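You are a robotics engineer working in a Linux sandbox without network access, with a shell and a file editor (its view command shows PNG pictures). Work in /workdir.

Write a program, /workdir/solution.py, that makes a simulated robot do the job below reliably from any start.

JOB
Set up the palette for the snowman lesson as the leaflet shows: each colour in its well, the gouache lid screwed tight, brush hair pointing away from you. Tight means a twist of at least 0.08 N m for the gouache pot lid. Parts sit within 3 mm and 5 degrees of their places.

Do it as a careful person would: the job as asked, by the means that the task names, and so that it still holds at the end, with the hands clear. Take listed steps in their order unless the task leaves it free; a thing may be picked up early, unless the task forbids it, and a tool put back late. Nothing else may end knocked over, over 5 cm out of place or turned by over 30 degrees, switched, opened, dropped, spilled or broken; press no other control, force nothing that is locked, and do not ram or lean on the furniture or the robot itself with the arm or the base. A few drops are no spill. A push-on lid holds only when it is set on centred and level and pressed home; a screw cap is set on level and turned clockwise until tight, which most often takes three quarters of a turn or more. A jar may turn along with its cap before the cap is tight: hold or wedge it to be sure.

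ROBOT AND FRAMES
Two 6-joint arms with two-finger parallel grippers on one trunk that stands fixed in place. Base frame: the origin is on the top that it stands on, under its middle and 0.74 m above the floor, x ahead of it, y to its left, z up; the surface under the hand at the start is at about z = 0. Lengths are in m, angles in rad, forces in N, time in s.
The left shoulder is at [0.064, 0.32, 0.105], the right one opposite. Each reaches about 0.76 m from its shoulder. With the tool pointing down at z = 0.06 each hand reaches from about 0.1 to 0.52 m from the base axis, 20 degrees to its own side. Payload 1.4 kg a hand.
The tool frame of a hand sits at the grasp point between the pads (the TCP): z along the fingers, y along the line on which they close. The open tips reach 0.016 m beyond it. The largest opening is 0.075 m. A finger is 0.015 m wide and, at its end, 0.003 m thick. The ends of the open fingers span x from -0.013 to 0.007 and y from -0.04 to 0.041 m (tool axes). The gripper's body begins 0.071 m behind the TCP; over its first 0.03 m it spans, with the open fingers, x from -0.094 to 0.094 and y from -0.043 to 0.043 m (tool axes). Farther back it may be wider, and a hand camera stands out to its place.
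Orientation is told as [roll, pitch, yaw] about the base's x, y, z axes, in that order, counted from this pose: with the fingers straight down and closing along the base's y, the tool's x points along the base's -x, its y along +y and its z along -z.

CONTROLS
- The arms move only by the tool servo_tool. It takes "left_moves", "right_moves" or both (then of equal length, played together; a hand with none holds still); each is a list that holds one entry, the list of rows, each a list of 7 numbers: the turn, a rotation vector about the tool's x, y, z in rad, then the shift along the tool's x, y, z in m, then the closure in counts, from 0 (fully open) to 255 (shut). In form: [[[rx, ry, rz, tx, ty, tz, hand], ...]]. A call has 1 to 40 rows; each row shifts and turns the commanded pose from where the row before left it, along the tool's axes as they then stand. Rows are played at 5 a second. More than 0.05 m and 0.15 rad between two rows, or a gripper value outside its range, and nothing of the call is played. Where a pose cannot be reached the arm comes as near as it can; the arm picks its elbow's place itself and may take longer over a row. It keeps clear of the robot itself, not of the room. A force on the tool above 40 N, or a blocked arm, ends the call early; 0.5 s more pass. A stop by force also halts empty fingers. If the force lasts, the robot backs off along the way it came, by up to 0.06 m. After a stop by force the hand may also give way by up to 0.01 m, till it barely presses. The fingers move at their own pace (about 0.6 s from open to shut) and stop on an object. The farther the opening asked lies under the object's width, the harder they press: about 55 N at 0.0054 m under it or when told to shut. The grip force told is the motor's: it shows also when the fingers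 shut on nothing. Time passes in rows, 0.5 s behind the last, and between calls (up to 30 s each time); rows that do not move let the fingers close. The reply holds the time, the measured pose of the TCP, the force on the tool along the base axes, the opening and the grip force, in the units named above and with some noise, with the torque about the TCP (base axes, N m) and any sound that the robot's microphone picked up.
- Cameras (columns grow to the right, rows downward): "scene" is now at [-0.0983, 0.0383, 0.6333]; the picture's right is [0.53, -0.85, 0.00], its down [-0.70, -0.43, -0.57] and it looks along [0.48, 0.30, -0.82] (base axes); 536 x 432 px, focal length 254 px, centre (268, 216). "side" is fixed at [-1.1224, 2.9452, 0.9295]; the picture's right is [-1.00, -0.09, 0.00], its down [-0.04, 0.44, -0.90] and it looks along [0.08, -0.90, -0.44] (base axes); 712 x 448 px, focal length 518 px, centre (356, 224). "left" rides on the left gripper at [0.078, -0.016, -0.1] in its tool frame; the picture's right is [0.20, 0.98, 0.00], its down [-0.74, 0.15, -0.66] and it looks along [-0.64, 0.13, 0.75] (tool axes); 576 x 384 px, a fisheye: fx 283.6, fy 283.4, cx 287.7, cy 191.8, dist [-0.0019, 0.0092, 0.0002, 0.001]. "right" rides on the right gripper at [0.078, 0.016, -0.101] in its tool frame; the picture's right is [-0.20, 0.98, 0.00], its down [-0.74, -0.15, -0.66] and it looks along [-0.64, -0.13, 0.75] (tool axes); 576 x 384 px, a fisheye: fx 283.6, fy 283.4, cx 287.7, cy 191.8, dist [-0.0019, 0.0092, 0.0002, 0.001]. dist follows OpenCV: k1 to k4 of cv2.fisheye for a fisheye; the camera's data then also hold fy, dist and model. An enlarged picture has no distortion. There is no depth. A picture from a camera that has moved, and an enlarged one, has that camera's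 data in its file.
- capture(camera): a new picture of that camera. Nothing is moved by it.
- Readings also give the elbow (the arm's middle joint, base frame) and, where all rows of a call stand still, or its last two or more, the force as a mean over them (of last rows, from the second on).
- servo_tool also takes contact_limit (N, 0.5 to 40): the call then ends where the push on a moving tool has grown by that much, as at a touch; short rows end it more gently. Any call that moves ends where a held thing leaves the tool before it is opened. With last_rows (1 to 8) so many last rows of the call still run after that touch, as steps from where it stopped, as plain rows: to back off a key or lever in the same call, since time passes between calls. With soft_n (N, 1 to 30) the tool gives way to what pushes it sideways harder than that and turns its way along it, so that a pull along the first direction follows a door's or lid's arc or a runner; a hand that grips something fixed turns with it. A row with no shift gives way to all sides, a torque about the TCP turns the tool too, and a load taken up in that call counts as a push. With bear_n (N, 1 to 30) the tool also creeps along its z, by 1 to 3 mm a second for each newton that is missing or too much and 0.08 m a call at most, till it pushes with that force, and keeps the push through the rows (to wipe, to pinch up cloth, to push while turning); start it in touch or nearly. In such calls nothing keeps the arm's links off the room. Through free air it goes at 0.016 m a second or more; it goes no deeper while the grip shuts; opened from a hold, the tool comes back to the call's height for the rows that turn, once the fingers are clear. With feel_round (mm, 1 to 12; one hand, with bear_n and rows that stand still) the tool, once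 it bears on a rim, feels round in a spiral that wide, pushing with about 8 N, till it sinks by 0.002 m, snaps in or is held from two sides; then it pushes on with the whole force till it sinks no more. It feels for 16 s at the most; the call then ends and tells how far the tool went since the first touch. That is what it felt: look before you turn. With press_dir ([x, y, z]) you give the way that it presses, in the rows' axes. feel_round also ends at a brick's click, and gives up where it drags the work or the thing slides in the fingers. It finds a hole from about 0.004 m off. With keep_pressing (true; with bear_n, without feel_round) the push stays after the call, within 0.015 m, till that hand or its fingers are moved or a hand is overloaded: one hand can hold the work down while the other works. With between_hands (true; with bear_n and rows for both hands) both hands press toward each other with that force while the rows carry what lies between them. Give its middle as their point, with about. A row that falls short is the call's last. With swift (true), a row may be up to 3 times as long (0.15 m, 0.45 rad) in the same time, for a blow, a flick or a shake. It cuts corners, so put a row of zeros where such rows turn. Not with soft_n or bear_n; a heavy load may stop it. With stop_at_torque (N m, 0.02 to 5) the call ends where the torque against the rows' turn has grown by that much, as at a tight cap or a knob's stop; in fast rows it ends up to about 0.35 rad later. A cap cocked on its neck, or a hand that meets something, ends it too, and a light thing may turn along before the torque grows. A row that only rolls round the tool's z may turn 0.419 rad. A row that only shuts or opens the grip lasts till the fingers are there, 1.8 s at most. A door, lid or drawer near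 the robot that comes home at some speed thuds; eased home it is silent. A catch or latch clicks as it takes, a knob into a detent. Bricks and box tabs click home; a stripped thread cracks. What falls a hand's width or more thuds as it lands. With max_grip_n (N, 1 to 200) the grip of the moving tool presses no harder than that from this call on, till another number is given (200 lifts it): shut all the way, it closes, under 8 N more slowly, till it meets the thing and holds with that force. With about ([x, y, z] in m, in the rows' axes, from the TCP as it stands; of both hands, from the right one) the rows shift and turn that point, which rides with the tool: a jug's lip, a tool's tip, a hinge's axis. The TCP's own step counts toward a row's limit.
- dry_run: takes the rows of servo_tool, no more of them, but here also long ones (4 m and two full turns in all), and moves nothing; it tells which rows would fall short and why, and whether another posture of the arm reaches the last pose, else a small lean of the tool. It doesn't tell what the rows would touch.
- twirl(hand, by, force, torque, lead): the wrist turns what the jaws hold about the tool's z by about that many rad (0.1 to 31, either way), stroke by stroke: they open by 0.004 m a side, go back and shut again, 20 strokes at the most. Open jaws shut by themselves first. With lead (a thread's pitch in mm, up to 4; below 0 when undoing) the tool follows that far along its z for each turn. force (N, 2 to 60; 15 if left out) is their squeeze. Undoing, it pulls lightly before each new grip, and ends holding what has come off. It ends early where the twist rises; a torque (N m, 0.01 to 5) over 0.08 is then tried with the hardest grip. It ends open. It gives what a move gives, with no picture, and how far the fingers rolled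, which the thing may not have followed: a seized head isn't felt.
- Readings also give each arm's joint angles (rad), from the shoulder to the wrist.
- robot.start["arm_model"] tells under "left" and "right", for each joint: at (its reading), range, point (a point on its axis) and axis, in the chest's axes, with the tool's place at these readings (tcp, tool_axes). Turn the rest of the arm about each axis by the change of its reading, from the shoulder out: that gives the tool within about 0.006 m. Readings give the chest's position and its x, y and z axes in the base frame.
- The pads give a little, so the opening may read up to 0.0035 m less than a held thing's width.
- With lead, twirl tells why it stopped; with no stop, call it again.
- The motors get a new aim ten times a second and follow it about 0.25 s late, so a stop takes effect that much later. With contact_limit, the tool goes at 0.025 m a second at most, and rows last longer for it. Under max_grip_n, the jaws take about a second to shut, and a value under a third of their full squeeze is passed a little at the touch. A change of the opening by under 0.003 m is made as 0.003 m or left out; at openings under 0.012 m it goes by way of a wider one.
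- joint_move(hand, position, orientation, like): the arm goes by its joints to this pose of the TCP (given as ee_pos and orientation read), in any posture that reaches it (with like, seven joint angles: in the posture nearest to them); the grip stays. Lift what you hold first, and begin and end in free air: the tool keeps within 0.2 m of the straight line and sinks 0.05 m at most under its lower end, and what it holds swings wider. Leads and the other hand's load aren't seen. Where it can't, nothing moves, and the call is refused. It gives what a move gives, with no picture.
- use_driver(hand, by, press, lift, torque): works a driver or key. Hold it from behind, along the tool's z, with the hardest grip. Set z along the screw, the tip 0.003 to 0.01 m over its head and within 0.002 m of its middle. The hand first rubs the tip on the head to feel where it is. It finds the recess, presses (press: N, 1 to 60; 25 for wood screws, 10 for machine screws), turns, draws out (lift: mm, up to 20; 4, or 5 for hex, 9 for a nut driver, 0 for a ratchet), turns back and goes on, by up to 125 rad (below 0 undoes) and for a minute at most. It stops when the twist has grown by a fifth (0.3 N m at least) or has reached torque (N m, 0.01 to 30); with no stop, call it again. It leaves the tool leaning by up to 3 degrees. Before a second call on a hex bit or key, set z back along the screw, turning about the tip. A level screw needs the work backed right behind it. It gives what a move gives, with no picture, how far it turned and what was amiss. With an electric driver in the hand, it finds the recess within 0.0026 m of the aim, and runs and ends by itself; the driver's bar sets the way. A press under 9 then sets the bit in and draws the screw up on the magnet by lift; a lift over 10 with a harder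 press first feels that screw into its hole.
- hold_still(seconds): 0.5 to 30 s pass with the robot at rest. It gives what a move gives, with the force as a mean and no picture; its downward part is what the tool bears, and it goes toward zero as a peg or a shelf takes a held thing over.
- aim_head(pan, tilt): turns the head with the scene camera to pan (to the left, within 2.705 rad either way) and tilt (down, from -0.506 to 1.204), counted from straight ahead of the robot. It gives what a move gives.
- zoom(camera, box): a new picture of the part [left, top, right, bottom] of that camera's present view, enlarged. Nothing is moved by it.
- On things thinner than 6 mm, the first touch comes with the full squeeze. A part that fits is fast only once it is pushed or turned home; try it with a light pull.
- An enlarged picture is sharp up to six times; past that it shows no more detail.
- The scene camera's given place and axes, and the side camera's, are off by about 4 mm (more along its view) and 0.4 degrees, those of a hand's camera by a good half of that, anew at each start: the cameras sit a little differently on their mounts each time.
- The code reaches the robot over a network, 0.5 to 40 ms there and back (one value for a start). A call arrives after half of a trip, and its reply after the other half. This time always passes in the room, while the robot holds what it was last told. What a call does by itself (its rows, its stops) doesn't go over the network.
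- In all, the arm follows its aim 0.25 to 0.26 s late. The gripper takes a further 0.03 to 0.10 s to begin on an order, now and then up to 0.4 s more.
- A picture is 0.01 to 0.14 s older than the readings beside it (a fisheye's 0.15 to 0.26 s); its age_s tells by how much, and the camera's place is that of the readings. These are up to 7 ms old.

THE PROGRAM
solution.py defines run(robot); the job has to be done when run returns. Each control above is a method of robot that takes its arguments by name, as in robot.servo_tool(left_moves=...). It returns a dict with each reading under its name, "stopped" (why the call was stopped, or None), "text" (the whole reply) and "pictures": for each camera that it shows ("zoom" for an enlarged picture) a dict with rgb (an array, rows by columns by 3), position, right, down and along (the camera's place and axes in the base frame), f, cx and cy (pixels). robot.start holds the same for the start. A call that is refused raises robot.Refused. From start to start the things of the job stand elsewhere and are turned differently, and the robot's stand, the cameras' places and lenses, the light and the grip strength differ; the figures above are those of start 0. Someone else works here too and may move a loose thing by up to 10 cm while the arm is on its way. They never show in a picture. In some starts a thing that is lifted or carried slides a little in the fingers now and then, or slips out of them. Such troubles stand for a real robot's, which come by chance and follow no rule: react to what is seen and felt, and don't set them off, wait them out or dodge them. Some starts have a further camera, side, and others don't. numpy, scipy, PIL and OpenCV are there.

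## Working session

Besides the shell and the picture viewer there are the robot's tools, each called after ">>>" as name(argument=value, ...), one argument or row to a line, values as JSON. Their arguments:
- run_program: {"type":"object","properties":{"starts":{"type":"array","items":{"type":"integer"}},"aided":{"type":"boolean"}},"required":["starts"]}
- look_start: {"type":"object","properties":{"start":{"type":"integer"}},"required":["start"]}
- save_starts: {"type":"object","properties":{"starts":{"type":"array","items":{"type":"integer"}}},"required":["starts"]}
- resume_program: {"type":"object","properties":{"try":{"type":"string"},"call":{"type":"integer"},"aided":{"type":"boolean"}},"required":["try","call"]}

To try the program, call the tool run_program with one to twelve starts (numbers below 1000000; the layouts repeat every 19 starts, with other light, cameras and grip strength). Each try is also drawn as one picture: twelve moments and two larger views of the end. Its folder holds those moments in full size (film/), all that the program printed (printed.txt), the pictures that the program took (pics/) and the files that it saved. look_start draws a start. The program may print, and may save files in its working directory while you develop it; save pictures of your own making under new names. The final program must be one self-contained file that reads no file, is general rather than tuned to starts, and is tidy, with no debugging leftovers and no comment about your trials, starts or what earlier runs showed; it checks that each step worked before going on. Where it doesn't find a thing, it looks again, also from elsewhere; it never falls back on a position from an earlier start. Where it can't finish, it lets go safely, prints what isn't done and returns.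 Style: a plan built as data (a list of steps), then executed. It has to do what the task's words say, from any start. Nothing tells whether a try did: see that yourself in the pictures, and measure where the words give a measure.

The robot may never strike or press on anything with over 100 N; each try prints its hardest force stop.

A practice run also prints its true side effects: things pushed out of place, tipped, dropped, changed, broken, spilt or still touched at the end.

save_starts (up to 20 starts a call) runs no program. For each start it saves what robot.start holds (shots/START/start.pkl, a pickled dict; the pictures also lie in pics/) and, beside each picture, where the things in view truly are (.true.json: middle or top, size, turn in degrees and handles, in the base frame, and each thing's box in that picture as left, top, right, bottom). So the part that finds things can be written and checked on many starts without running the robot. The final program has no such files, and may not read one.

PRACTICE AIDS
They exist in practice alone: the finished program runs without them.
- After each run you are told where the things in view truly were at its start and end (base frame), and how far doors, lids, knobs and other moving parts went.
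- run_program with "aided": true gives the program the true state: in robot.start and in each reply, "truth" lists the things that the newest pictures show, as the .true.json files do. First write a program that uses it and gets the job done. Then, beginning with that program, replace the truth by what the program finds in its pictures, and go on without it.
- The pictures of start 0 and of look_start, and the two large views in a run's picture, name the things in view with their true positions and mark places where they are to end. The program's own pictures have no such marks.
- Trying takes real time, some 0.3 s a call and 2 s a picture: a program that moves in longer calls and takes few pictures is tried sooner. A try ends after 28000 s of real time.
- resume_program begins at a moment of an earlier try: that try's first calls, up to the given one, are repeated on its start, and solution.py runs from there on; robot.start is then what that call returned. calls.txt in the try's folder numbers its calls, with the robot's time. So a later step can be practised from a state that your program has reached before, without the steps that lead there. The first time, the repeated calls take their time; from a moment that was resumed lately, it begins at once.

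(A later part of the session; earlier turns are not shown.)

```bash
cd /workdir && cat src/a_geometry.py src/b_vision.py
```

```text
"""Sets up the watercolour palette as the leaflet shows.

The head camera surveys the desk; the hand cameras then fit edge models of the
palette and of each part, which steers every grasp and every insertion.
Poses are 4 x 4 matrices in the base frame, lengths are in m, angles in rad.
"""
import copy
import functools
import itertools
from collections import namedtuple

import cv2
import numpy as np
from numpy.lib.stride_tricks import sliding_window_view
from numpy.linalg import inv, norm
from scipy.optimize import least_squares, linear_sum_assignment
from scipy.spatial.transform import Rotation

# ---------------------------------------------------------------- geometry

X, Y, Z = np.eye(3)
FINGERS_DOWN = np.diag([-1.0, 1.0, -1.0])
MM = 0.001
DEG = np.pi / 180


class Trouble(Exception):
    """A step did not work out."""


def rot(vector):
    return cv2.Rodrigues(np.asarray(vector, float))[0]


def rotvec(matrix):
    return Rotation.from_matrix(matrix[:3, :3]).as_rotvec()


def grid(*axes):
    return np.stack(np.meshgrid(*axes, indexing="ij"), -1).reshape(-1, len(axes))


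def pose(position=(0, 0, 0), matrix=np.eye(3)):
    result = np.eye(4)
    result[:3, :3], result[:3, 3] = matrix, position
    return result


def turned(vector):
    return pose(matrix=rot(vector))


def twist(six):
    return pose(six[:3], rot(six[3:]))


def untwist(frame):
    return np.r_[frame[:3, 3], rotvec(frame)]


def apply(frame, points):
    return np.asarray(points, float) @ frame[:3, :3].T + frame[:3, 3]


def raised(frame, height):
    return pose(height * Z) @ frame


def wrap(angle):
    return (angle + np.pi) % (2 * np.pi) - np.pi


def unit(vectors):
    return vectors / (norm(vectors, axis=-1, keepdims=True) + 1e-12)


def tilt_of(frame):
    return np.arccos(np.clip(frame[2, 2], -1, 1))


def yaw_of(frame):
    return np.arctan2(frame[1, 0] - frame[0, 1], frame[0, 0] + frame[1, 1])


def gap(first, second):
    """Distance and angle between two poses."""
    return norm(first[:3, 3] - second[:3, 3]), norm(rotvec(first[:3, :3].T @ second[:3, :3]))


def between(first, second, share):
    turn = rotvec(first[:3, :3].T @ second[:3, :3])
    return pose(first[:3, 3] + share * (second[:3, 3] - first[:3, 3]), first[:3, :3] @ rot(share * turn))


def rigid(columns):
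    left, _, right = np.linalg.svd(np.array(columns, float).T)
    return left @ right


# ------------------------------------------------------------------ pictures

BORDER = 120
UNSEEN = 80


def sample(image, pixels):
    flat = pixels.reshape(-1, pixels.shape[-2], 2).astype(np.float32)
    values = cv2.remap(image, flat[..., 0], flat[..., 1], cv2.INTER_LINEAR, borderMode=cv2.BORDER_REPLICATE)
    return values.reshape(pixels.shape[:-1] + image.shape[2:])


class View:
    """A picture with its camera; frame is the camera's pose."""

    def __init__(self, picture):
        self.rgb = picture["rgb"]
        self.image = cv2.GaussianBlur(self.rgb.astype(np.float32), (0, 0), 0.7)
        self.size = np.array(self.rgb.shape[1::-1])
        self.focal = np.array([picture["f"], picture.get("fy", picture["f"])])
        self.centre = np.array([picture["cx"], picture["cy"]])
        self.dist = np.array(picture["dist"]) if picture.get("model") == "fisheye" else None
        self.frame = pose(picture["position"], rigid([picture["right"], picture["down"], picture["along"]]))
        self.hidden = np.zeros(self.rgb.shape[:2], np.uint8)
        self.spread = {}
        self.white = None

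    def bend(self, angle):
        return np.polyval([*self.dist[::-1], 1], angle * angle)

    def pixels(self, local):
        if self.dist is None:
            return local[..., :2] / np.maximum(local[..., 2:], 1e-3) * self.focal + self.centre
        radius = norm(local[..., :2], axis=-1, keepdims=True) + 1e-12
        angle = np.minimum(np.arctan2(radius, local[..., 2:]), 1.6)
        return local[..., :2] * (angle * self.bend(angle) / radius) * self.focal + self.centre

    def project(self, points):
        return self.pixels(apply(inv(self.frame), points))

    def on_level(self, pixels, height):
        """Where the rays through these pixels meet a level plane."""
        flat = (np.asarray(pixels, float) - self.centre) / self.focal
        radius = norm(flat, axis=-1, keepdims=True) + 1e-12
        angle = np.arctan(radius) if self.dist is None else radius / self.bend(radius / self.bend(radius))
        rays = np.concatenate([flat / radius * np.sin(angle), np.cos(angle)], -1) @ self.frame[:3, :3].T
        return self.frame[:3, 3] + rays * (height - self.frame[2, 3]) / np.minimum(rays[..., 2:], -0.02)

    def shows(self, pixels):
        inside = ((pixels > 4) & (pixels < self.size - 5)).all(-1)
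        if self.dist is not None:
            inside &= norm((pixels - self.centre) / self.focal, axis=-1) < 1.0
        index = np.clip(pixels, 0, self.size - 1).astype(int)
        return inside & (self.hidden[index[..., 1], index[..., 0]] == 0)

    def scale(self, point):
        """Pixels for each metre at this point."""
        local = apply(inv(self.frame), point)
        return self.focal[0] / max(local[2] if self.dist is None else norm(local), 0.03)

    def box(self, point, radius, aspect):
        """The part of the picture round this point, for an enlargement."""
        half = np.minimum(radius * self.scale(point) * np.array([aspect, 1]), self.size / 2 - 1)
        middle = np.clip(self.project(point), half, self.size - 1 - half)
        return [int(value) for value in (*(middle - half), *(middle + half))]

    def outline(self, points):
        return cv2.convexHull(np.clip(self.project(points), -2000, 2000).astype(np.int32))

    def hide(self, points, rim=5):
        """Marks what lies behind the hull of these points as not seen."""
        hull = self.outline(points)
        cv2.fillConvexPoly(self.hidden, hull, 1)
        cv2.polylines(self.hidden, [hull], True, 1, rim)

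    def without(self, hulls):
        """The same picture with these hulls hidden as well."""
        view = copy.copy(self)
        view.hidden = self.hidden.copy()
        for points in hulls:
            if apply(inv(self.frame), points)[:, 2].min() > 0.01:
                view.hide(points)
        return view

    def edge_maps(self, reach):
        """Edge strength for 16 directions and then for 8 unsigned ones, spread over some pixels."""
        if reach not in self.spread:
            image = cv2.GaussianBlur(self.image, (0, 0), 0.7)
            level = image.mean(2, keepdims=True) + 30
            across, along = (cv2.Sobel(image, -1, *order, scale=0.25) / level for order in ((1, 0), (0, 1)))
            maps = np.zeros((24,) + image.shape[:2], np.float32)
            whole = norm(across, axis=2) ** 2 + norm(along, axis=2) ** 2 + 1e-6
            for k in range(8):
                slope = -across * np.float32(np.cos(k * np.pi / 8)) - along * np.float32(np.sin(k * np.pi / 8))
                power = norm(slope, axis=2) ** 2
                maps[16 + k] = np.clip(np.sqrt(power / 3) / 0.06 - 0.15, 0, 1) * (power / whole) ** 4
                falling = slope.sum(2) > 0
                maps[k], maps[k + 8] = maps[16 + k] * falling, maps[16 + k] * ~falling
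            disc = cv2.getStructuringElement(cv2.MORPH_ELLIPSE, (2 * reach + 1,) * 2)
            maps = np.stack([cv2.GaussianBlur(cv2.dilate(m, disc), (0, 0), 0.4 * reach)
                             for m in (255 * maps).astype(np.uint8)])
            maps[:, self.hidden > 0] = UNSEEN
            self.spread[reach] = np.pad(maps, ((0, 0), (BORDER, BORDER), (BORDER, BORDER)), constant_values=UNSEEN)
        return self.spread[reach]


# -------------------------------------------------------------- edge fitting
# An edge model is an array of samples, each of four vectors: the point, the
# edge's direction, the way to its darker side (zero if either side may be the
# darker one) and the normal of the face that it lies on (zero if always seen).

NOWHERE = np.zeros(3)
Fit = namedtuple("Fit", "frame score seen covariance")


def line(start, end, dark=NOWHERE, face=NOWHERE, step=2.5 * MM):
    start, end = np.array(start, float), np.array(end, float)
    count = max(2, int(norm(end - start) / step))
    shares = (np.arange(count)[:, None] + 0.5) / count
    return np.stack(np.broadcast_arrays(start + shares * (end - start), unit(end - start), dark, face), 1)


def rectangle(centre, first, second, outward, face=NOWHERE, corner=0.0, step=2.5 * MM):
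    """A rectangle with these half sides; outward is 1 if it is darker outside, -1 if inside."""
    sides = []
    for half, other in ((first, second), (-first, second), (second, first), (-second, first)):
        run = other - corner * unit(other)
        sides.append(line(centre + half - run, centre + half + run, outward * unit(half), face, step))
    return np.concatenate(sides)


def circle(centre, radius, outward, face=NOWHERE, count=36):
    angles = np.arange(count)[:, None] * 2 * np.pi / count
    spokes = np.cos(angles) * X + np.sin(angles) * Y
    return np.stack(np.broadcast_arrays(centre + radius * spokes, np.cross(Z, spokes), outward * spokes, face), 1)


def cylinder_sides(eye, radius, bottom, top, outward):
    """The outline of an upright cylinder's wall as seen from the eye, with its foot."""
    distance = norm(eye[:2])
    foot = circle(bottom * Z, radius, outward)
    foot[:, 3] = unit(foot[:, 0] * [1, 1, 0])
    parts = [foot]
    if distance > 1.05 * radius:
        for sign in (1, -1):
            spoke = rot(sign * np.arccos(radius / distance) * Z) @ (eye * [1, 1, 0] / distance)
            parts.append(line(radius * spoke + bottom * Z, radius * spoke + top * Z, outward * spoke))
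    return np.concatenate(parts)


def facing(edges, eye):
    slant = (unit(eye - edges[:, 0]) * edges[:, 3]).sum(1)
    return edges[(slant > 0.2) | ~edges[:, 3].any(1)]


def imaged(view, model, frame):
    """The samples that face the camera, their pixels and their image normals, which point to the dark side."""
    local = inv(view.frame) @ frame
    eye = -local[:3, 3] @ local[:3, :3]
    edges = facing(model(eye), eye)
    points = apply(local, edges[:, 0])
    pixels = view.pixels(points)
    run, dark = (view.pixels(points + 1e-4 * edges[:, k] @ local[:3, :3].T) - pixels for k in (1, 2))
    normals = unit(run)[:, ::-1] * [-1, 1]
    normals[(normals * dark).sum(1) < 0] *= -1
    pixels[points[:, 2] < 0.02] = -1e4
    return edges, pixels, normals


def find_edges(view, edges, pixels, normals, reach):
    """Each sample's offset along its normal to a clear edge nearby, and that edge's strength."""
    steps = np.arange(-reach - 1.5, reach + 1.6, 0.5)
    spots = pixels[:, None] + steps[:, None] * normals[:, None]
    sideways = normals[:, None, ::-1] * [-1, 1]
    profile = sum(sample(view.image, spots + k * sideways) for k in (-1.5, 0, 1.5)) / 3
    drop = profile[:, :-4] - profile[:, 4:]
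    strength = np.sqrt((drop ** 2).mean(2))
    allowed = (drop.sum(2) > 0) | ~edges[:, 2].any(1)[:, None]
    before, here, after = strength[:, :-2], strength[:, 1:-1], strength[:, 2:]
    contrast = here / (profile[:, 3:-3].mean(2) + 30)
    peaks = (here >= before) & (here > after) & allowed[:, 1:-1] & (contrast > 0.018)
    rating = peaks * np.sqrt(np.minimum(contrast, 0.15)) * np.exp(-0.5 * (steps[3:-3] / (0.6 * reach)) ** 2)
    best = np.arange(len(pixels)), rating.argmax(1)
    shift = 0.25 * (before[best] - after[best]) / np.minimum(before[best] - 2 * here[best] + after[best], -1e-9)
    found = rating[best] > 0
    return (steps[3:-3][best[1]] + shift) * found, contrast[best] * found


def refine(views, model, frame, prior, spread, reaches=(6, 4, 3, 2, 2)):
    """Moves the model onto the pictures' edges; spread is the prior's doubt along and about its own axes."""
    stiffness = 1 / np.asarray(spread) ** 2
    for reach in reaches:
        targets, seen = [], 0.0
        for view in views:
            edges, pixels, normals = imaged(view, model, frame)
            shown = view.shows(pixels)
            edges, pixels, normals = edges[shown], pixels[shown], normals[shown]
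            if len(edges) > 5:
                seen = max(seen, shown.mean())
                offsets, contrast = find_edges(view, edges, pixels, normals, reach)
                targets.append((view, edges[:, 0], pixels + offsets[:, None] * normals, normals, contrast))
        if not targets:
            return Fit(frame, 0.0, 0.0, np.diag(1 / stiffness))
        trust = np.minimum(np.concatenate([target[4] for target in targets]) / 0.06, 1)

        def misses(trial):
            return np.concatenate([((view.project(apply(trial, points)) - aims) * normals).sum(1)
                                   for view, points, aims, normals, _ in targets])

        miss = misses(frame)
        slopes = np.stack([(misses(frame @ twist(1e-5 * axis)) - miss) / 1e-5 for axis in np.eye(6)], 1)
        change, away = np.zeros(6), untwist(inv(prior) @ frame)
        for width in (0.6 * reach, 0.4 * reach, 0.3 * reach):
            weights = trust / (1 + ((miss + slopes @ change) / width) ** 2) ** 2 / (2 * width) ** 2
            information = slopes.T @ (slopes * weights[:, None]) + np.diag(stiffness)
            change = -np.linalg.solve(information, slopes.T @ (weights * miss) + stiffness * away)
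        frame = frame @ twist(change)
    agreement = trust * np.exp(-0.5 * (misses(frame) / 0.8) ** 2)
    return Fit(frame, agreement.mean(), seen, inv(information))


def scan(view, model, frames, radius, peaks=1):
    """Slides the model, in each of these poses, over the picture; gives scores and poses, the best first."""
    scale = view.scale(frames[0][:3, 3])
    reach = int(np.clip(round(1.2 * MM * scale), 2, 5))
    span = min(int(radius * scale / reach) + 1, (BORDER - 30) // reach)
    windows = sliding_window_view(view.edge_maps(reach), (2 * span * reach + 1,) * 2, (1, 2))[..., ::reach, ::reach]
    matches = []
    for frame in frames:
        edges, pixels, normals = imaged(view, model, frame)
        some = slice(None, None, 1 + len(edges) // 100)
        bins = np.round(np.arctan2(normals[some, 1], normals[some, 0]) * 8 / np.pi).astype(int) % 16
        bins = np.where(edges[some, 2].any(1), bins, 16 + bins % 8)
        corners = np.round(pixels[some]).astype(int) + BORDER - span * reach
        inside = ((corners >= 0) & (corners < windows.shape[2:0:-1])).all(1)
        if inside.sum() < 10:
            continue
        total = windows[bins[inside], corners[inside, 1], corners[inside, 0]].sum(0, dtype=np.float32)
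        scores = (total + UNSEEN * (~inside).sum()) / (255 * len(inside))
        for _ in range(peaks):
            row, column = np.unravel_index(scores.argmax(), scores.shape)
            pixel = view.project(frame[:3, 3]) + reach * (np.array([column, row]) - span)
            matches.append((scores[row, column], pose(view.on_level(pixel, frame[2, 3]), frame[:3, :3])))
            cv2.circle(scores, (int(column), int(row)), int(0.02 * scale / reach), 0, -1)
    return sorted(matches, key=lambda match: -match[0])
```

```bash
cd /workdir && cat src/c_shapes.py src/d_arm.py
```

```text
# -------------------------------------------------------------------- shapes
# The palette's frame lies in the middle of its top face, x away from the robot.
# A part's frame lies in the middle of its underside.

BOARD_TOP, PALETTE_TOP, WELL_DEPTH, POST_TOP = 0.009, 0.023, 0.009, 0.023
PALETTE_HALF = np.array([0.1, 0.195])
PAN_WELLS = ([(x, 0.085) for x in (0.072, 0.024, -0.024, -0.072)]
             + [(x, y) for x in (0.072, -0.072) for y in (0.030, -0.014, -0.058, -0.102)])
DISH_WELL, POT_WELL, DIPPER_WELL = (0, -0.036), (-0.055, -0.157), (0.050, -0.157)
SIDES = (X, Y, -X, -Y)

PALETTE_EDGES = np.concatenate(
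    [rectangle(NOWHERE, PALETTE_HALF[0] * X, PALETTE_HALF[1] * Y, 1, step=5 * MM),
     rectangle(np.r_[DISH_WELL, 0], 0.0288 * X, 0.0758 * Y, -1, corner=2 * MM, step=4 * MM),
     rectangle(np.r_[POT_WELL, 0], 0.0188 * X, 0.0188 * Y, -1, corner=2 * MM, step=3 * MM),
     circle(np.r_[DIPPER_WELL, 0], 0.0258, -1, count=48)]
    + [rectangle(np.r_[well, 0], 0.0178 * X, 0.0178 * Y, -1, corner=2 * MM, step=3.5 * MM) for well in PAN_WELLS])


def palette_edges(eye):
    return PALETTE_EDGES


def near_sides(eye, half):
    return tuple(bool(eye @ side > abs(side[:2]) @ half) for side in SIDES)


def along(side, offset, height, length, dark, face=NOWHERE):
    """A level edge on one side of a box."""
    middle, run = offset * side + height * Z, length * np.cross(Z, side)
    return line(middle - run, middle + run, dark, face)


def label(side, offset, half_width, bottom, top):
    return rectangle(offset * side + (bottom + top) / 2 * Z, half_width * np.cross(Z, side), (top - bottom) / 2 * Z,
                     -1, side, 1 * MM)


@functools.lru_cache(None)
def pan_aspect(nears, open_side, underside):
    parts = []
    for side, near in zip(SIDES, nears):
        if near:
            parts.append(label(side, 0.017, 0.0137, 0.0081, 0.0199))
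        if near != underside:
            parts.append(along(side, 0.0161, 0, 0.013, side, side * near))
        if open_side:
            parts.append(along(side, 0.0157, 0.022, 0.013, -side))
        if near != open_side:
            parts.append(along(side, 0.017, 0.022, 0.013, NOWHERE))
    return np.concatenate(parts)


def pan_edges(eye):
    return pan_aspect(near_sides(eye, (0.016, 0.016)), bool(eye[2] - 0.022 > 0.15 * norm(eye)), bool(eye[2] < 0))


@functools.lru_cache(None)
def pot_aspect(nears):
    return np.concatenate([circle(0.0455 * Z, 0.0139, 0)]
                          + [label(side, 0.018, 0.0158, 0.002, 0.0252) if near else along(side, 0.0179, 0.0305, 0.015, side)
                             for side, near in zip(SIDES, nears)])


def pot_edges(eye):
    edges = np.concatenate([pot_aspect(near_sides(eye, (0.018, 0.018))), cylinder_sides(eye, 0.014, 0.036, 0.045, 0)[36:]])
    sight = eye - edges[:, 0]
    nearest = np.clip(-(edges[:, 0, :2] * sight[:, :2]).sum(1) / (sight[:, :2] ** 2).sum(1), 0, 1)
    passing = edges[:, 0] + nearest[:, None] * sight
    behind_neck = (norm(passing[:, :2], axis=1) < 0.0145) & (passing[:, 2] < 0.052) & (edges[:, 0, 2] < 0.032)
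    return edges[~behind_neck]


def lid_edges(eye):
    top, face = circle(LID_HEIGHT * Z, LID_RADIUS, -1, count=48), circle(LID_HEIGHT * Z, LID_RADIUS - 0.5 * MM, 0)
    towards = unit(eye * [1, 1, 0])
    return np.concatenate([cylinder_sides(eye, LID_RADIUS, 0, LID_HEIGHT, -1), top[top[:, 0] @ towards < 0.002],
                           face[face[:, 0] @ towards > 0.004]])


def dipper_edges(eye):
    return np.concatenate([circle(0.046 * Z, 0.0219, -1, count=48), circle(0.046 * Z, 0.025, 0, count=48),
                           cylinder_sides(eye, 0.0249, 0, 0.044, 0)])


@functools.lru_cache(None)
def dish_aspect(nears):
    parts = []
    for side, near, (offset, length) in zip(SIDES, nears, ((0.0748, 0.022), (0.028, 0.068)) * 2):
        parts += [along(side, offset, 0.021, length, side),
                  along(side, offset - 0.0025, 0.021, length, -side * (not near))]
        if near:
            parts.append(along(side, offset - 0.0014, 0, length, side, side))
    return np.concatenate(parts)


def dish_edges(eye):
    return dish_aspect(near_sides(eye, (0.075, 0.028)))


@functools.lru_cache(None)
def wash_brush_aspect(nears):
    end = 0.001 if nears[2] else 0.0085
    parts = [line([-0.0996, -0.005, end], [-0.0996, 0.005, end], step=1.2 * MM)]
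    parts += [line([x, -0.013, 0.009], [x, 0.013, 0.009], dark) for x, dark in ((0.0603, NOWHERE), (0.0703, -X))]
    for side, near in ((1, nears[1]), (-1, nears[3])):
        corners = np.array([[-0.097, 0.007], [0.006, 0.007], [0.036, 0.015], [0.06, 0.015]]) * [1, side]
        corners = np.c_[corners, [0.0005 if near else 0.0085] * 4]
        parts += [line(start, end, step=3 * MM) for start, end in zip(corners, corners[1:])]
    return np.concatenate(parts)


def wash_brush_edges(eye):
    return wash_brush_aspect(near_sides(eye, (0.1, 0.007)))


def round_brush_edges(eye):
    towards = unit((eye - 0.006 * Z) * [0, 1, 1])
    across = np.cross(X, towards)
    parts = []
    for side in (across, -across):
        for start, end in (((-0.095, 0.0031), (-0.074, 0.006)), ((-0.074, 0.006), (0.04, 0.006)),
                           ((0.07, 0.0055), (0.081, 0.0056)), ((0.085, 0.0048), (0.095, 0.0008))):
            parts.append(line(*(x * X + 0.006 * Z + radius * side for x, radius in (start, end)), step=3 * MM))
    for x, radius, dark in ((-0.095, 0.0031, NOWHERE), (0.04, 0.006, -X), (0.0685, 0.0052, X)):
        middle = x * X + 0.006 * Z + 0.9 * radius * towards * (-1 if x < 0 and eye[0] < x else 1)
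        parts.append(line(middle - 0.6 * radius * across, middle + 0.6 * radius * across, dark, step=0.8 * MM))
    return np.concatenate(parts)


# half: half length and half width. rounding: the corners' radius. period: the least turn after which it looks the
# same (0: any). pinch: where the pads take it. width: what lies between them. swatch: points that show its colour.
Kind = namedtuple("Kind", "edges half height rounding period pinch width swatch")
LID_RADIUS, LID_HEIGHT = 0.0172, 0.0135
SPOTS = grid(*[np.linspace(-0.009, 0.009, 5)] * 2, (0,))
PAN = Kind(pan_edges, (0.017, 0.017), 0.022, 0.003, np.pi / 2, 0.0195 * Z, 0.034, SPOTS + 0.02 * Z)
POT = Kind(pot_edges, (0.018, 0.018), 0.046, 0.003, np.pi / 2, 0.024 * Z, 0.036, 0.8 * SPOTS + 0.046 * Z)
LID = Kind(lid_edges, (LID_RADIUS,) * 2, LID_HEIGHT, LID_RADIUS, 0, 0.011 * Z, 2 * LID_RADIUS, SPOTS + LID_HEIGHT * Z)
DIPPER = Kind(dipper_edges, (0.025, 0.025), 0.046, 0.025, 0, 0.036 * Z, 0.05, SPOTS + 0.046 * Z)
DISH = Kind(dish_edges, (0.075, 0.028), 0.021, 0.006, np.pi, 0.0195 * Z, 0.056, SPOTS + [-0.028, 0, 0.003])
WASH_BRUSH = Kind(wash_brush_edges, (0.1, 0.015), 0.009, 0.005, 2 * np.pi, np.array([-0.033, 0, 0.0075]), 0.014,
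                  SPOTS * [4, 0.3, 0] + 0.009 * Z)
ROUND_BRUSH = Kind(round_brush_edges, (0.096, 0.006), 0.012, 0.005, 2 * np.pi, np.array([-0.033, 0, 0.0085]), 0.012,
                   SPOTS * [4, 0.2, 0] + [-0.02, 0, 0.006])


def middle_of(kind, frame):
    return apply(frame, kind.height / 2 * Z)


# ---------------------------------------------------------------------- arms

JOINTS = [0, 1, 3, 4, 5, 6]
WIDEST = 0.075
FINGER_OUTLINE = MM * np.array([[-42.3, 0, -36], [-6.6, 0, 14.9], [6.5, 0, 14.8], [6.5, 2.6, 14.8],
                                [8.1, 6.4, -14.2], [8.3, 19, -45]])
FINGER_SECTIONS = MM * np.array([[15, -7, 7, 2.6], [-14, -27, 8, 6.4], [-45, -49, 9, 19], [-62, -88, 10, 24]])
ARM_DOUBT = np.r_[DEG * np.array([0.7, 0.7, 0.7, 4, 2.5, 3, 0.7, 0.7]), MM * np.array([6, 5, 1.5])]
REFERENCE = (0.34, 0, 0.13)
SCATTER = np.repeat([1.2 * MM, 0.4 * DEG], 3)


def finger_edges(opening):
    parts = []
    for side in (1, -1):
        corners = (FINGER_OUTLINE + opening / 2 * Y) * [1, side, 1]
        darks = (side * Y, side * Y - 0.3 * Z, -Z, -side * Y, -side * Y)
        for start, end, dark, step in zip(corners, corners[1:], darks, (2.5, 1.2, 1, 2, 2)):
            parts.append(line(start, end, dark, step=step * MM))
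    edges = np.concatenate(parts)
    return lambda eye: edges


@functools.lru_cache(64)
def finger_points(opening, side):
    """Points on one finger; a section gives its level, its back, its front and its thickness."""
    levels = MM * np.array([15, 10, 5, 0, -7, -14, -25, -35, -45, -62])
    back, front, thick = (np.interp(-levels, -FINGER_SECTIONS[:, 0], FINGER_SECTIONS[:, k]) for k in (1, 2, 3))
    return np.array([[x, side * (opening / 2 + y), level] for level, start, end, outer in zip(levels, back, front, thick)
                     for x in np.linspace(start, end, 4) for y in (0, outer)])


HAND_BODY = np.concatenate([grid(np.linspace(-0.094, 0.008, 5), (-0.044, 0, 0.044), (-0.071, -0.1, -0.13)),
                            grid((0.04, 0.065, 0.094), (-0.032, 0, 0.032), (-0.088, -0.13)),
                            grid((0.112,), (-0.032, 0, 0.032), (-0.105, -0.13))])


class Chain:
    """Forward and inverse kinematics of one arm."""

    def __init__(self, start, side):
        model = start["arm_model"][side]
        chest = pose(start["chest position"], rigid(start["chest axes"]))
        self.rest, self.limits = np.array(model["at"])[JOINTS], np.array(model["range"])[JOINTS]
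        self.points = apply(chest, np.array(model["point"])[JOINTS])
        self.axes = unit(np.array(model["axis"])[JOINTS] @ chest[:3, :3].T)
        self.tool = chest @ pose(model["tcp"], rigid(model["tool_axes"]))
        self.base = self.points[0] * [1, 1, 0]
        self.heading = np.arctan2(-self.axes[1, 0], self.axes[1, 1])
        outward = rot(self.heading * Z) @ X
        wrist = self.points[5] + self.axes[5] * ((self.points[4] - self.points[5]) @ self.axes[5])
        planar = [complex(point[2], (point - self.base) @ outward) for point in (*self.points[1:4], wrist)]
        self.shoulder, self.links = planar[0], np.diff(planar)
        self.wrist = apply(inv(self.tool), wrist)
        self.signs = np.sign([self.axes[0, 2], 1, 1, 1, self.axes[4] @ outward, self.axes[5] @ self.tool[:3, 2]])
        self.wrist_rest = self.wrist_angles(self.tool, self.heading)

    @staticmethod
    def wrist_angles(frame, heading):
        across, closing, along = (rot(-heading * Z) @ frame[:3, :3]).T
        pitch = np.arctan2(along[0], along[2])
        hinge = np.array([np.cos(pitch), 0, -np.sin(pitch)])
        return np.array([pitch, np.arcsin(np.clip(along[1], -1, 1)), np.arctan2(-hinge @ closing, hinge @ across)])

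    def motions(self, joints):
        """How each link has moved from its rest pose."""
        turns = [rot(axis * change) for axis, change in zip(self.axes, joints - self.rest)]
        return list(itertools.accumulate((pose(point - turn @ point, turn) for point, turn in zip(self.points, turns)),
                                         np.matmul))

    def forward(self, joints):
        return self.motions(joints)[-1] @ self.tool

    def skeleton(self, joints):
        """Shoulder, elbow, end of the forearm and wrist."""
        motions = self.motions(joints)
        return np.array([apply(motions[k], self.points[k]) for k in (1, 2, 3)]
                        + [apply(motions[-1] @ self.tool, self.wrist)])

    def inverse(self, frame):
        wrist = apply(frame, self.wrist) - self.base
        heading = np.arctan2(wrist[1], wrist[0])
        angles = self.wrist_angles(frame, heading)
        span = complex(wrist[2], norm(wrist[:2])) - abs(self.links[2]) * np.exp(1j * angles[0]) - self.shoulder
        upper, lower = np.abs(self.links[:2])
        cosine = (abs(span) ** 2 - upper ** 2 - lower ** 2) / (2 * upper * lower)
        if abs(cosine) > 1:
            return None
        bend = np.arccos(cosine)
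        rise = np.angle(span) - np.arctan2(lower * np.sin(bend), upper + lower * cosine)
        angles -= self.wrist_rest
        pitches = [0, rise - np.angle(self.links[0]), rise + bend - np.angle(self.links[1]), angles[0]]
        joints = self.rest + self.signs * np.r_[heading - self.heading, np.diff(pitches), angles[1:]]
        middle = self.limits.mean(1)
        return middle + wrap(joints - middle)


class Arm:
    """One arm with its camera. It takes and gives true poses; the readings' errors are learned on the way."""

    def __init__(self, robot, side):
        self.robot, self.side = robot, side
        self.sign = 1 if side == "left" else -1
        self.chain = Chain(robot.start, side)
        self.reference = self.chain.inverse(pose(self.chain.base + REFERENCE, FINGERS_DOWN))
        self.errors, self.footing = np.zeros(len(ARM_DOUBT)), np.eye(4)
        self.sightings = []
        self.closure = 0
        self.load = None
        self.hold = None
        self.note(robot.start)
        self.aim = self.reading
        self.lens = View(robot.start["pictures"][side])
        self.stated_mount = inv(self.reading) @ self.lens.frame
        self.mount_error = np.eye(4)
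        self.white = None

    def note(self, reply):
        turn = Rotation.from_euler("xyz", reply[self.side + "_orientation"]).as_matrix()
        self.reading = pose(reply[self.side + "_ee_pos"], turn @ FINGERS_DOWN)
        self.opening = reply[self.side + "_width"]
        self.reply = reply
        self.joints = self.chain.inverse(self.reading)
        if self.joints is None:
            self.joints = np.array(reply[self.side + "_joint angles"])[JOINTS]

    def footing_for(self, errors):
        """The errors are the joints' offsets, the base's tilt, and the tool's offset in the reference posture."""
        tilt = turned([*errors[6:8], 0])
        tool = tilt @ self.chain.forward(self.reference + errors[:6])
        return pose(self.chain.base + REFERENCE + errors[8:] - tool[:3, 3]) @ tilt

    def forward(self, joints):
        return self.footing @ self.chain.forward(joints + self.errors[:6])

    def possible_tools(self):
        """The true poses that the tool may have while the wrist's offsets are not known."""
        for offsets in DEG * grid(range(-9, 10, 3), (-4, 0, 4), range(-6, 7, 3)):
            errors = np.r_[NOWHERE, offsets, np.zeros(5)]
            yield self.footing_for(errors) @ self.chain.forward(self.joints + errors[:6])

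    @property
    def tool(self):
        return self.forward(self.joints)

    def solve(self, frame, margin=0.04):
        """The joint readings at which the tool truly has this pose, or None."""
        joints = self.chain.inverse(inv(self.footing) @ frame)
        if joints is None:
            return None
        joints = joints - self.errors[:6]
        low, high = self.chain.limits.T
        inside = (joints > low + margin) & (joints < high - margin)
        return joints if inside.all() and joints[2] > 6 * margin else None

    def learn(self, seen, covariance, palette):
        """Fits the errors to all poses in which the hand has seen the palette."""
        lever = np.zeros((6, 6))
        lever[:3, :3] = lever[3:, 3:] = seen[:3, :3]
        lever[:3, 3:] = np.cross(seen[:3, 3], seen[:3, :3].T).T
        doubt = lever @ covariance @ lever.T + np.diag(np.repeat([1 * MM, 0.3 * DEG], 3) ** 2)
        self.sightings.append((self.joints, palette @ inv(seen), np.linalg.cholesky(inv(doubt)).T))

        def misses(errors):
            footing = self.footing_for(errors)
            return np.concatenate([errors / ARM_DOUBT]
                                  + [weight @ untwist(inv(footing @ self.chain.forward(joints + errors[:6])) @ tool)
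                                     for joints, tool, weight in self.sightings])

        self.errors = least_squares(misses, self.errors, x_scale=ARM_DOUBT, loss="soft_l1", f_scale=2, max_nfev=8).x
        self.footing = self.footing_for(self.errors)

    def rows(self, path):
        aims = [self.aim] + [self.chain.forward(joints) for joints in path]
        steps = [untwist(inv(first) @ second) for first, second in zip(aims, aims[1:])]
        return [[*map(float, step[3:]), *map(float, step[:3]), self.closure] for step in steps]

    def play(self, rows, **options):
        """Plays rows; gives why they ended early, or None."""
        for first in range(0, len(rows), 40):
            batch = rows[first:first + 40]
            self.note(self.robot.servo_tool(**{self.side + "_moves": [batch]}, **options))
            reason = self.reply["stopped"] or ("out of reach" if "out of reach" in self.reply["text"] else None)
            if reason:
                self.aim = self.reading
                return reason
            for row in batch:
                self.aim = self.aim @ twist(np.r_[row[3:6], row[:3]])
        return None

    def still(self, count):
        return [[0] * 6 + [self.closure]] * count

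    def paced(self, path, speed):
        """Cuts a path of joint angles into rows that speed up and slow down gently."""
        start = self.chain.inverse(self.aim)
        path = np.array([self.joints if start is None else start] + list(path))
        frames = [self.chain.forward(joints) for joints in path]
        lengths = [max(shift / 0.042, turn / 0.125, np.abs(change).max() / 0.2) + 1e-6
                   for (shift, turn), change in zip(map(gap, frames, frames[1:]), np.diff(path, axis=0))]
        marks = np.r_[0, np.cumsum(lengths)] / speed
        for count in itertools.count(1):
            pace = np.minimum(0.4 * np.minimum(np.arange(count), np.arange(count)[::-1]) + 0.4, 1)
            if pace.sum() >= marks[-1]:
                stops = np.cumsum(pace) * marks[-1] / pace.sum()
                return self.rows(np.stack([np.interp(stops, marks, column) for column in path.T], 1))

    def follow(self, path, speed=1.0, **options):
        """Goes along a path. A steady lag is allowed for from then on; the scatter of single moves is averaged."""
        reason = self.play(self.paced(path, speed) + self.still(1), **options)
        lag = untwist(inv(self.aim) @ self.reading)
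        self.aim = self.aim @ twist(lag - 0.65 * np.clip(lag, -SCATTER, SCATTER))
        return reason

    def straight(self, *frames, start=None):
        """Joint angles along straight lines through these poses, or None."""
        path = []
        for first, second in zip((self.tool if start is None else start,) + frames, frames):
            shift, turn = gap(first, second)
            count = 1 + int(max(shift / 0.012, turn / 0.08))
            path += [self.solve(between(first, second, (k + 1) / count), 0.005) for k in range(count)]
        return None if any(joints is None for joints in path) else path

    def slide(self, *frames, speed=0.5, **options):
        path = self.straight(*frames)
        if path is None:
            raise Trouble("the %s arm does not reach there" % self.side)
        return self.follow(path, speed, **options)

    def open_to(self, opening):
        self.closure = int(round(255 * np.clip(1 - opening / WIDEST, 0, 1)))

    def body(self, joints, opening):
        """Points on the fingers, the hand and the arm, as read and as they truly lie, and the room that each needs."""
        fingers = np.concatenate([finger_points(opening, side) for side in (1, -1)])
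        hand, bones = np.concatenate([fingers, HAND_BODY]), self.chain.skeleton(joints)
        links = np.concatenate([np.linspace(bones[1], bones[2], 7), np.linspace(bones[2], bones[3], 3)])
        read = np.concatenate([apply(self.chain.forward(joints), hand), links])
        true = np.concatenate([apply(self.forward(joints), hand), links + self.errors[8:]])
        room = np.r_[np.interp(-fingers[:, 2], (0, 0.06), (0, 0.004)), [0.008] * len(HAND_BODY), [0.055] * len(links)]
        return read, true, room

    def balls(self):
        """The arm as it stands, roughly, as centres and radii."""
        bones = self.chain.skeleton(self.joints)
        chain = np.concatenate([[self.chain.base + 0.04 * Z], np.linspace(bones[0], bones[1], 7),
                                np.linspace(bones[1], bones[2], 7)[1:], bones[3:]])
        hand = apply(self.tool, [[-0.044, 0, -0.1], [-0.044, 0, -0.06], [0, 0, -0.015], [0.08, 0, -0.11]])
        return list(zip([*chain, *hand], [0.035] * 7 + [0.05] * 8 + [0.06, 0.07, 0.04, 0.035]))

    def mounted(self, picture):
        view = View(picture)
        view.frame = self.tool @ self.mount_error @ inv(self.reading) @ view.frame
        view.white = self.white
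        return view

    def look(self, target=None, radius=None):
        """A picture in which the hand itself counts as not seen."""
        view = self.picture(target, radius)
        for side in (1, -1):
            view.hide(apply(self.tool, finger_points(self.opening, side)))
        view.hide(apply(self.tool, grid((-0.094, 0.012), (-0.06, 0.06), (-0.062, -0.08))))
        return view

    def picture(self, target=None, radius=None):
        """A picture from the hand's camera; enlarged round the target, if there is one."""
        if target is not None:
            self.lens.frame = self.tool @ self.mount_error @ self.stated_mount
            return self.mounted(self.robot.zoom(camera=self.side, box=self.lens.box(target, radius, 1))["pictures"]["zoom"])
        return self.mounted(self.robot.capture(camera=self.side)["pictures"][self.side])

    def find_fingers(self):
        """Finds how the camera sits on its mount from where it sees the open fingers."""
        views, model = [self.picture(), self.picture(self.tool[:3, 3], 0.055)], finger_edges(self.opening)
        doubt = [3 * MM] * 3 + [0.25 * DEG] * 3
        starts = [refine(views[:1], model, self.tool @ pose(shift * self.stated_mount[:3, 2]), self.tool, doubt,
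                         (12, 8, 5, 3, 2)) for shift in (-4 * MM, 0, 4 * MM)]
        fit = refine(views, model, max(starts, key=lambda fit: fit.score).frame, self.tool, doubt, (4, 3, 2, 2))
        if fit.score > 0.5:
            self.mount_error = inv(fit.frame) @ self.tool @ self.mount_error
        return fit.score > 0.5
```

```bash
cd /workdir && cat src/e_desk.py src/f_finding.py src/g_motion.py
```

```text
# ------------------------------------------------------------------ the desk

Solid = namedtuple("Solid", "frame half rounding")
BOARD_HALF = np.array([0.17, 0.45])
CUBE = grid(*[(-1, 1)] * 3)


def block(low, high, rounding=0.0):
    return Solid(pose(np.add(low, high) / 2), np.subtract(high, low) / 2, rounding)


def moved(frame, solid):
    return solid._replace(frame=frame @ solid.frame)


def post(centre, radius, height):
    return moved(pose(centre), block((-radius, -radius, 0), (radius, radius, height), radius))


PALETTE_SOLIDS = [block((*-PALETTE_HALF, -0.014), (*PALETTE_HALF, 0)),
                  *(block((x - 0.004, 0.119, 0), (x + 0.004, 0.191, POST_TOP)) for x in (-0.055, 0.051))]
FURNITURE = [
    block((-1, -1, -0.1), (1, 1, -PALETTE_TOP)),  # desk
    block((*-BOARD_HALF, -0.05), (*BOARD_HALF, BOARD_TOP - PALETTE_TOP)),  # board
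    *(block((x - 0.004, -0.432, -0.02), (x + 0.004, -0.336, 0.01)) for x in (-0.055, 0.051)),  # brush rests
    moved(pose((0.188, 0, -PALETTE_TOP), rot(24 * DEG * Y)), block((0, -0.215, 0), (0.03, 0.215, 0.31))),  # leaflet
    block((-0.07, 0.5, -0.05), (0.19, 0.7, 0.04), 0.06),  # rag
    block((0.39, -1, -0.1), (0.6, 1, 1)),  # walls
    block((-1.2, -1, -0.1), (1, -0.72, 1))]
MAST = [post(NOWHERE, 0.052, 0.012), post(NOWHERE, 0.042, 0.04), post(NOWHERE, 0.027, 0.7)]
ARM_BASE = [block((-0.036, -0.1, 0), (0.036, 0.1, 0.002)), post(NOWHERE, 0.045, 0.14)]
# The robot refuses to bring an arm into these, going by its readings.
MAST_GUARD = [post(NOWHERE, 0.056, 0.045), post(NOWHERE, 0.042, 0.7)]
BASE_GUARD = [block((-0.045, -0.109, 0), (0.045, 0.109, 0.066)), post(NOWHERE, 0.064, 0.15), post(NOWHERE, 0.02, 0.2)]


class Obstacles:
    def __init__(self, solids, guard=None):
        self.guard = guard
        inverses = np.array([inv(solid.frame) for solid in solids])
        self.turns, self.shifts = inverses[:, :3, :3].transpose(0, 2, 1), inverses[:, None, :3, 3]
        self.rounding = np.array([solid.rounding for solid in solids])[:, None]
        self.core = np.array([solid.half - solid.rounding * (X + Y) for solid in solids])[:, None]

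    def distances(self, points):
        """From each solid to each point; below zero inside."""
        x, y, z = np.moveaxis(np.abs(points @ self.turns + self.shifts) - self.core, 2, 0)
        side = np.hypot(np.maximum(x, 0), np.maximum(y, 0)) + np.minimum(np.maximum(x, y), 0) - self.rounding
        return np.hypot(np.maximum(side, 0), np.maximum(z, 0)) + np.minimum(np.maximum(side, z), 0)

    def clearance(self, points, room=0.0):
        return (self.distances(points) - room).min()


class Thing:
    """A part of the job. home is its place in the palette's frame, frame its last known pose."""

    def __init__(self, name, kind, colour, place, yaw=0.0):
        self.name, self.kind, self.colour = name, kind, np.array(colour) / 100
        self.home = pose(place, rot(yaw * Z))
        self.frame = None
        self.placed = False
        self.refuted, self.missed = [], []
        length, width = kind.half
        self.shape = block((-length, -width, 0), (length, width, kind.height), kind.rounding)
        rim = grid(np.linspace(-length, length, 3 + int(length / 0.015)), (-width, 0, width), (0, kind.height))
        core = np.array([length - kind.rounding, width - kind.rounding, 1])
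        self.skin = np.clip(rim, -core, core) + kind.rounding * unit(rim - np.clip(rim, -core, core))

    @property
    def middle(self):
        return middle_of(self.kind, self.frame)

    @property
    def hull(self):
        return apply(self.frame, self.skin)

    def solid(self):
        return moved(self.frame, self.shape)


class Desk:
    """What is known of the workplace. The furniture is told from where the palette first stood."""

    def __init__(self, palette, things, arms):
        self.origin = self.palette = palette
        self.things, self.arms = things, arms
        self.guard = Obstacles(MAST_GUARD + [moved(pose(arm.chain.base), solid) for arm in arms for solid in BASE_GUARD])

    def ground(self, point):
        """The height of what a thing would stand on at this point."""
        for frame, half, height in ((self.palette, PALETTE_HALF, PALETTE_TOP), (self.origin, BOARD_HALF, BOARD_TOP)):
            if (np.abs((point - frame[:3, 3]) @ frame[:3, :2]) < half).all():
                return height
        return 0.0

    def covers(self, point, margin=0.0):
        """Whether a loose thing could lie at this point."""
        x, y, _ = apply(inv(self.origin), point)
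        back = 0.185 if abs(y) < 0.21 - margin else 0.3
        return -0.46 - margin < x < back + margin and -0.6 - margin < y < 0.62 + margin

    def lying(self, *but):
        held = [arm.load for arm in self.arms]
        return [thing for thing in self.things if thing.frame is not None and thing not in held and thing not in but]

    def obstacles(self, arm, *but, other_arm=True):
        robot = list(MAST)
        for each in self.arms:
            robot += [moved(pose(each.chain.base), solid) for solid in ARM_BASE]
            if other_arm and each is not arm:
                robot += [post(point - radius * Z, radius, 2 * radius) for point, radius in each.balls()[2:]]
        return Obstacles([moved(self.origin, solid) for solid in FURNITURE]
                         + [moved(self.palette, solid) for solid in PALETTE_SOLIDS]
                         + [moved(pose(arm.errors[8:]), solid) for solid in robot]
                         + [thing.solid() for thing in self.lying(*but)], self.guard)

    def hulls(self, view, before=None):
        """The hulls of all known things, or of those that may hide this one in the picture."""
        known = [thing for thing in self.things if thing.frame is not None and thing is not before]
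        if before is not None:
            reach = norm(before.middle - view.frame[:3, 3])
            known = [thing for thing in known if norm(thing.middle - view.frame[:3, 3]) < reach]
        return [thing.hull for thing in known]

    def hide_robot(self, view):
        balls = [ball for arm in self.arms for ball in arm.balls()]
        balls += [(np.array([-0.2 * height, 0, height]), 0.03) for height in np.arange(0.03, 0.5, 0.03)]
        for point, radius in balls:
            if apply(inv(view.frame), point)[2] > 2 * radius:
                view.hide(point + radius * unit(grid(*[(-1, 0, 1)] * 3)))


# ------------------------------------------------------------ finding things

Sighting = namedtuple("Sighting", "kind frame score colour")
LEVEL, TIPPED, FALLEN = (0,), (0, 12 * DEG, 24 * DEG), (45 * DEG, 65 * DEG, 90 * DEG, np.pi)
LOOSE = [0.03, 0.03, 0.005, 0.15, 0.15, 0.3]
CLOSE_UP = (10, 7, 5, 3, 2, 2)
SURE, LIKELY = 0.78, 0.58


def is_long(kind):
    return kind.half[0] > 0.05


def stances(kind, tilts):
    """Rotations to try: level, or tipped by these angles over one of its edges."""
    step = min(10 * DEG, 0.009 / kind.half[0]) if kind.period else 30 * DEG
    turns = []
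    for tilt in LEVEL if is_long(kind) else tilts:
        span = kind.period if tilt % np.pi == 0 else 2 * np.pi
        turns += [rot(yaw * Z) @ rot(tilt * X) for yaw in np.linspace(0, span, max(1, round(span / step)), False)]
    return turns


def resting(desk, kind, point, turn):
    """The pose with this rotation in which a thing would rest over this point."""
    corners = (CUBE * [*kind.half, kind.height / 2]) @ turn.T
    lowest = corners[corners[:, 2] < corners[:, 2].min() + 1 * MM].mean(0)
    middle = np.r_[point[:2], desk.ground(point + lowest) - lowest[2]]
    return pose(middle - turn[:, 2] * kind.height / 2, turn)


def aligned(kind, frame, like):
    """Of the poses in which the thing looks the same, the one nearest to another."""
    yaw = yaw_of(inv(frame) @ like)
    return frame @ turned((round(yaw / kind.period) * kind.period if kind.period else yaw) * Z)


def above(model, level):
    """A model without the edges that are sunk in a well."""
    def edges(eye):
        samples = model(eye)
        return samples[samples[:, 0, 2] > level]
    return edges


def best_fit(fits, frame):
    return max(fits, key=lambda fit: fit.score * min(1, fit.seen + 0.4), default=Fit(frame, 0.0, 0.0, None))


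def pinpoint(view, model, guesses, radius, reaches=(5, 4, 3, 2, 2), spread=LOOSE):
    """The best fit near these guesses."""
    matches = scan(view, model, guesses, radius)[:5]
    return best_fit([refine([view], model, frame, frame, spread, reaches) for _, frame in matches], guesses[0])


def locate(desk, view, kind, point, radius, reaches=(5, 4, 3, 2, 2)):
    """The best fit near this point, in whatever stance."""
    fits = []
    for tilts in (TIPPED, FALLEN)[:1 if is_long(kind) else 2]:
        if not fits or fits[0].score < SURE:
            guesses = [resting(desk, kind, point, turn) for turn in stances(kind, tilts)]
            fits.append(pinpoint(view, kind.edges, guesses, radius, reaches))
    return best_fit(fits, None)


def find_palette(view, guesses, radius):
    return pinpoint(view, palette_edges, guesses, radius, (8, 5, 4, 3, 2, 2), [0.03, 0.03, 0.008, 0.05, 0.05, 0.1])


def white_of(view, palette):
    """The palette's colour in this picture."""
    pixels = view.project(apply(palette, grid(np.linspace(-0.04, 0.04, 9), (0.056, 0.112, -0.122), (0,))))
    return np.percentile(sample(view.image, pixels[None])[0], 60, axis=0)


def colour_of(view, kind, frame):
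    """The thing's colour, where it has no glare."""
    spots = kind.swatch
    if kind is PAN and unit(view.frame[:3, 3] - frame[:3, 3]) @ frame[:3, 2] < 0.35:
        side = max(SIDES, key=lambda side: (view.frame[:3, 3] - frame[:3, 3]) @ frame[:3, :3] @ side)
        spots = 0.017 * side + SPOTS[:, :1] * np.cross(Z, side) + (0.014 + 0.3 * SPOTS[:, 1:2]) * Z
    colours = sample(view.image, view.project(apply(frame, spots))[None])[0]
    return np.median(colours[np.argsort(colours.min(1))[:len(colours) // 2]], 0) / view.white


def mismatch(thing, colour):
    """How unlike the thing's colour this one is, allowing for shade; about 1 is the limit."""
    ratio = np.log((colour + 0.12) / (thing.colour + 0.12))
    return np.hypot(norm(ratio - ratio.mean()) / 0.4, ratio.mean() / (0.5 if thing.kind is PAN else 0.65))


def sweep(desk, views, kind, tilts):
    """All that looks like this kind of thing in these pictures."""
    turns, matches = stances(kind, tilts), []
    for view in views:
        pitch = 0.13 * view.focal[0]
        cells = grid(*(np.arange(size % pitch / 2, size, pitch) for size in view.size))
        for point in view.on_level(cells, 0.02):
            if desk.covers(point, 0.05) and view.scale(point) > 600:
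                guesses = [resting(desk, kind, point, turn) for turn in turns]
                matches += [(score, middle_of(kind, frame), view)
                            for score, frame in scan(view, kind.edges, guesses, 0.6 * pitch / view.scale(point), 3)[:40]
                            if score > 0.62]
    spots, sightings = [thing.middle for thing in desk.things if thing.placed], []
    for _, point, view in sorted(matches, key=lambda match: -match[0]):
        if len(sightings) < (24 if kind is PAN else 16) and desk.covers(point) and all(
                norm((point - spot)[:2]) > 0.02 for spot in spots):
            spots.append(point)
            fit = locate(desk, view, kind, point, 0.016)
            for frame in [fit.frame] + [fit.frame @ turned(np.pi * Z)] * (kind is DISH):
                sightings.append(Sighting(kind, frame, fit.score * min(1, fit.seen + 0.4), colour_of(view, kind, frame)))
    return sightings


def claim(desk, sightings):
    """Gives the loose things the sightings that suit them best."""
    loose = [thing for thing in desk.things if not thing.placed]

    def cost(thing, sighting):
        if thing.kind is not sighting.kind or sighting.score < LIKELY or mismatch(thing, sighting.colour) > 1.2:
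            return 0.0
        if any(norm(middle_of(thing.kind, sighting.frame) - spot) < 0.015 for spot in thing.refuted):
            return 0.0
        return mismatch(thing, sighting.colour) - 4 * sighting.score

    kept, taken = [], [thing.middle for thing in desk.things if thing.placed]
    for sighting in sorted(sightings, key=lambda sighting: -sighting.score):
        middle = middle_of(sighting.kind, sighting.frame)
        if any(cost(thing, sighting) for thing in loose) and all(norm(middle - spot) > 0.022 for spot in taken):
            kept.append(sighting)
            taken.append(middle)
    costs = np.array([[cost(thing, sighting) for sighting in kept] for thing in loose]).reshape(len(loose), len(kept))
    for row, column in zip(*linear_sum_assignment(costs)):
        if costs[row, column] < 0:
            loose[row].frame = kept[column].frame


# ------------------------------------------------------------ motion planning

def polar(arm, heading, radius, height, lean):
    """A tool pose told from the arm's base; the heading counts outward, away from the other arm."""
    turn = rot(arm.sign * heading * Z)
    return pose(arm.chain.base + radius * turn @ X + height * Z, turn @ rot(-lean * Y) @ FINGERS_DOWN)


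def room_at(arm, joints, opening, obstacles, loaded=False):
    """How much room the arm has in this posture. The guard's bounds are generous, so they count for less."""
    read, points, room = arm.body(joints, opening)
    from_guard = 3.5 * MM + 0.4 * obstacles.guard.clearance(read, room)
    if loaded:
        skin = apply(arm.forward(joints) @ arm.hold, arm.load.skin)
        points, room = np.concatenate([points, skin]), np.r_[room, np.zeros(len(skin))]
    return min(from_guard, obstacles.clearance(points, room))


def route(desk, arm, start, goal):
    """A low, free path of joint angles from the start to the goal, or None."""
    obstacles = desk.obstacles(arm)
    opening = arm.opening if arm.load else max(arm.opening, WIDEST * (1 - arm.closure / 255))

    def room(joints):
        return room_at(arm, joints, opening, obstacles, arm.load is not None)

    first, last = arm.forward(start), arm.forward(goal)
    needed = min(0.009, room(start) - 1 * MM, room(goal) - 1 * MM)
    shares = np.linspace(0, 1, 5 + int(np.abs((goal - start) * [30, 20, 20, 12, 12, 9]).max()))[1:-1]
    plain = [start + share * (goal - start) for share in shares]

    def detour(lift, retreat, lead):
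        for share in shares:
            bump = min(1, share / lead, (1 - share) / lead)
            progress = share if lead > 0.2 else np.clip((share - lead) / (1 - 2 * lead), 0, 1)
            frame = arm.forward(start + progress * (goal - start))
            frame[:3, 3] -= bump * retreat * unit((frame[:3, 3] - arm.chain.base) * [1, 1, 0])
            frame[2, 3] = first[2, 3] + progress * (last[2, 3] - first[2, 3]) + bump * lift
            yield arm.solve(frame, 0.005)

    ways = sorted(itertools.product((0, 0.015, 0.035, 0.06), (0, 0.03, 0.08, 0.16, -0.06, -0.13), (0.25, 0.15)),
                  key=lambda way: 2 * way[0] + abs(way[1]) - way[2] / 10)
    for candidate in itertools.chain([detour(*ways[0]), plain], itertools.starmap(detour, ways[1:])):
        path = [start]
        for joints in candidate:
            if joints is None or np.abs(joints - path[-1]).max() > 0.8 or room(joints) < needed:
                break
            path.append(joints)
        else:
            return path[1:] + [goal]
    return None


def way_to(desk, arm, goal):
    """A route from where the arm is, if need be by way of a high posture; or None."""
    path = route(desk, arm, arm.joints, goal)
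    for share, radius, lean in grid((0.5, 0, 1), (0.28, 0.38), (0.3, 0.6)):
        if path is not None:
            break
        heading = -(arm.joints + share * (goal - arm.joints))[0]
        stop = arm.solve(polar(arm, heading, radius, 0.16, lean))
        if stop is not None and room_at(arm, stop, WIDEST, desk.obstacles(arm), arm.load is not None) > 0.015:
            legs = route(desk, arm, arm.joints, stop), route(desk, arm, stop, goal)
            path = None if None in legs else legs[0] + legs[1]
    return path
```

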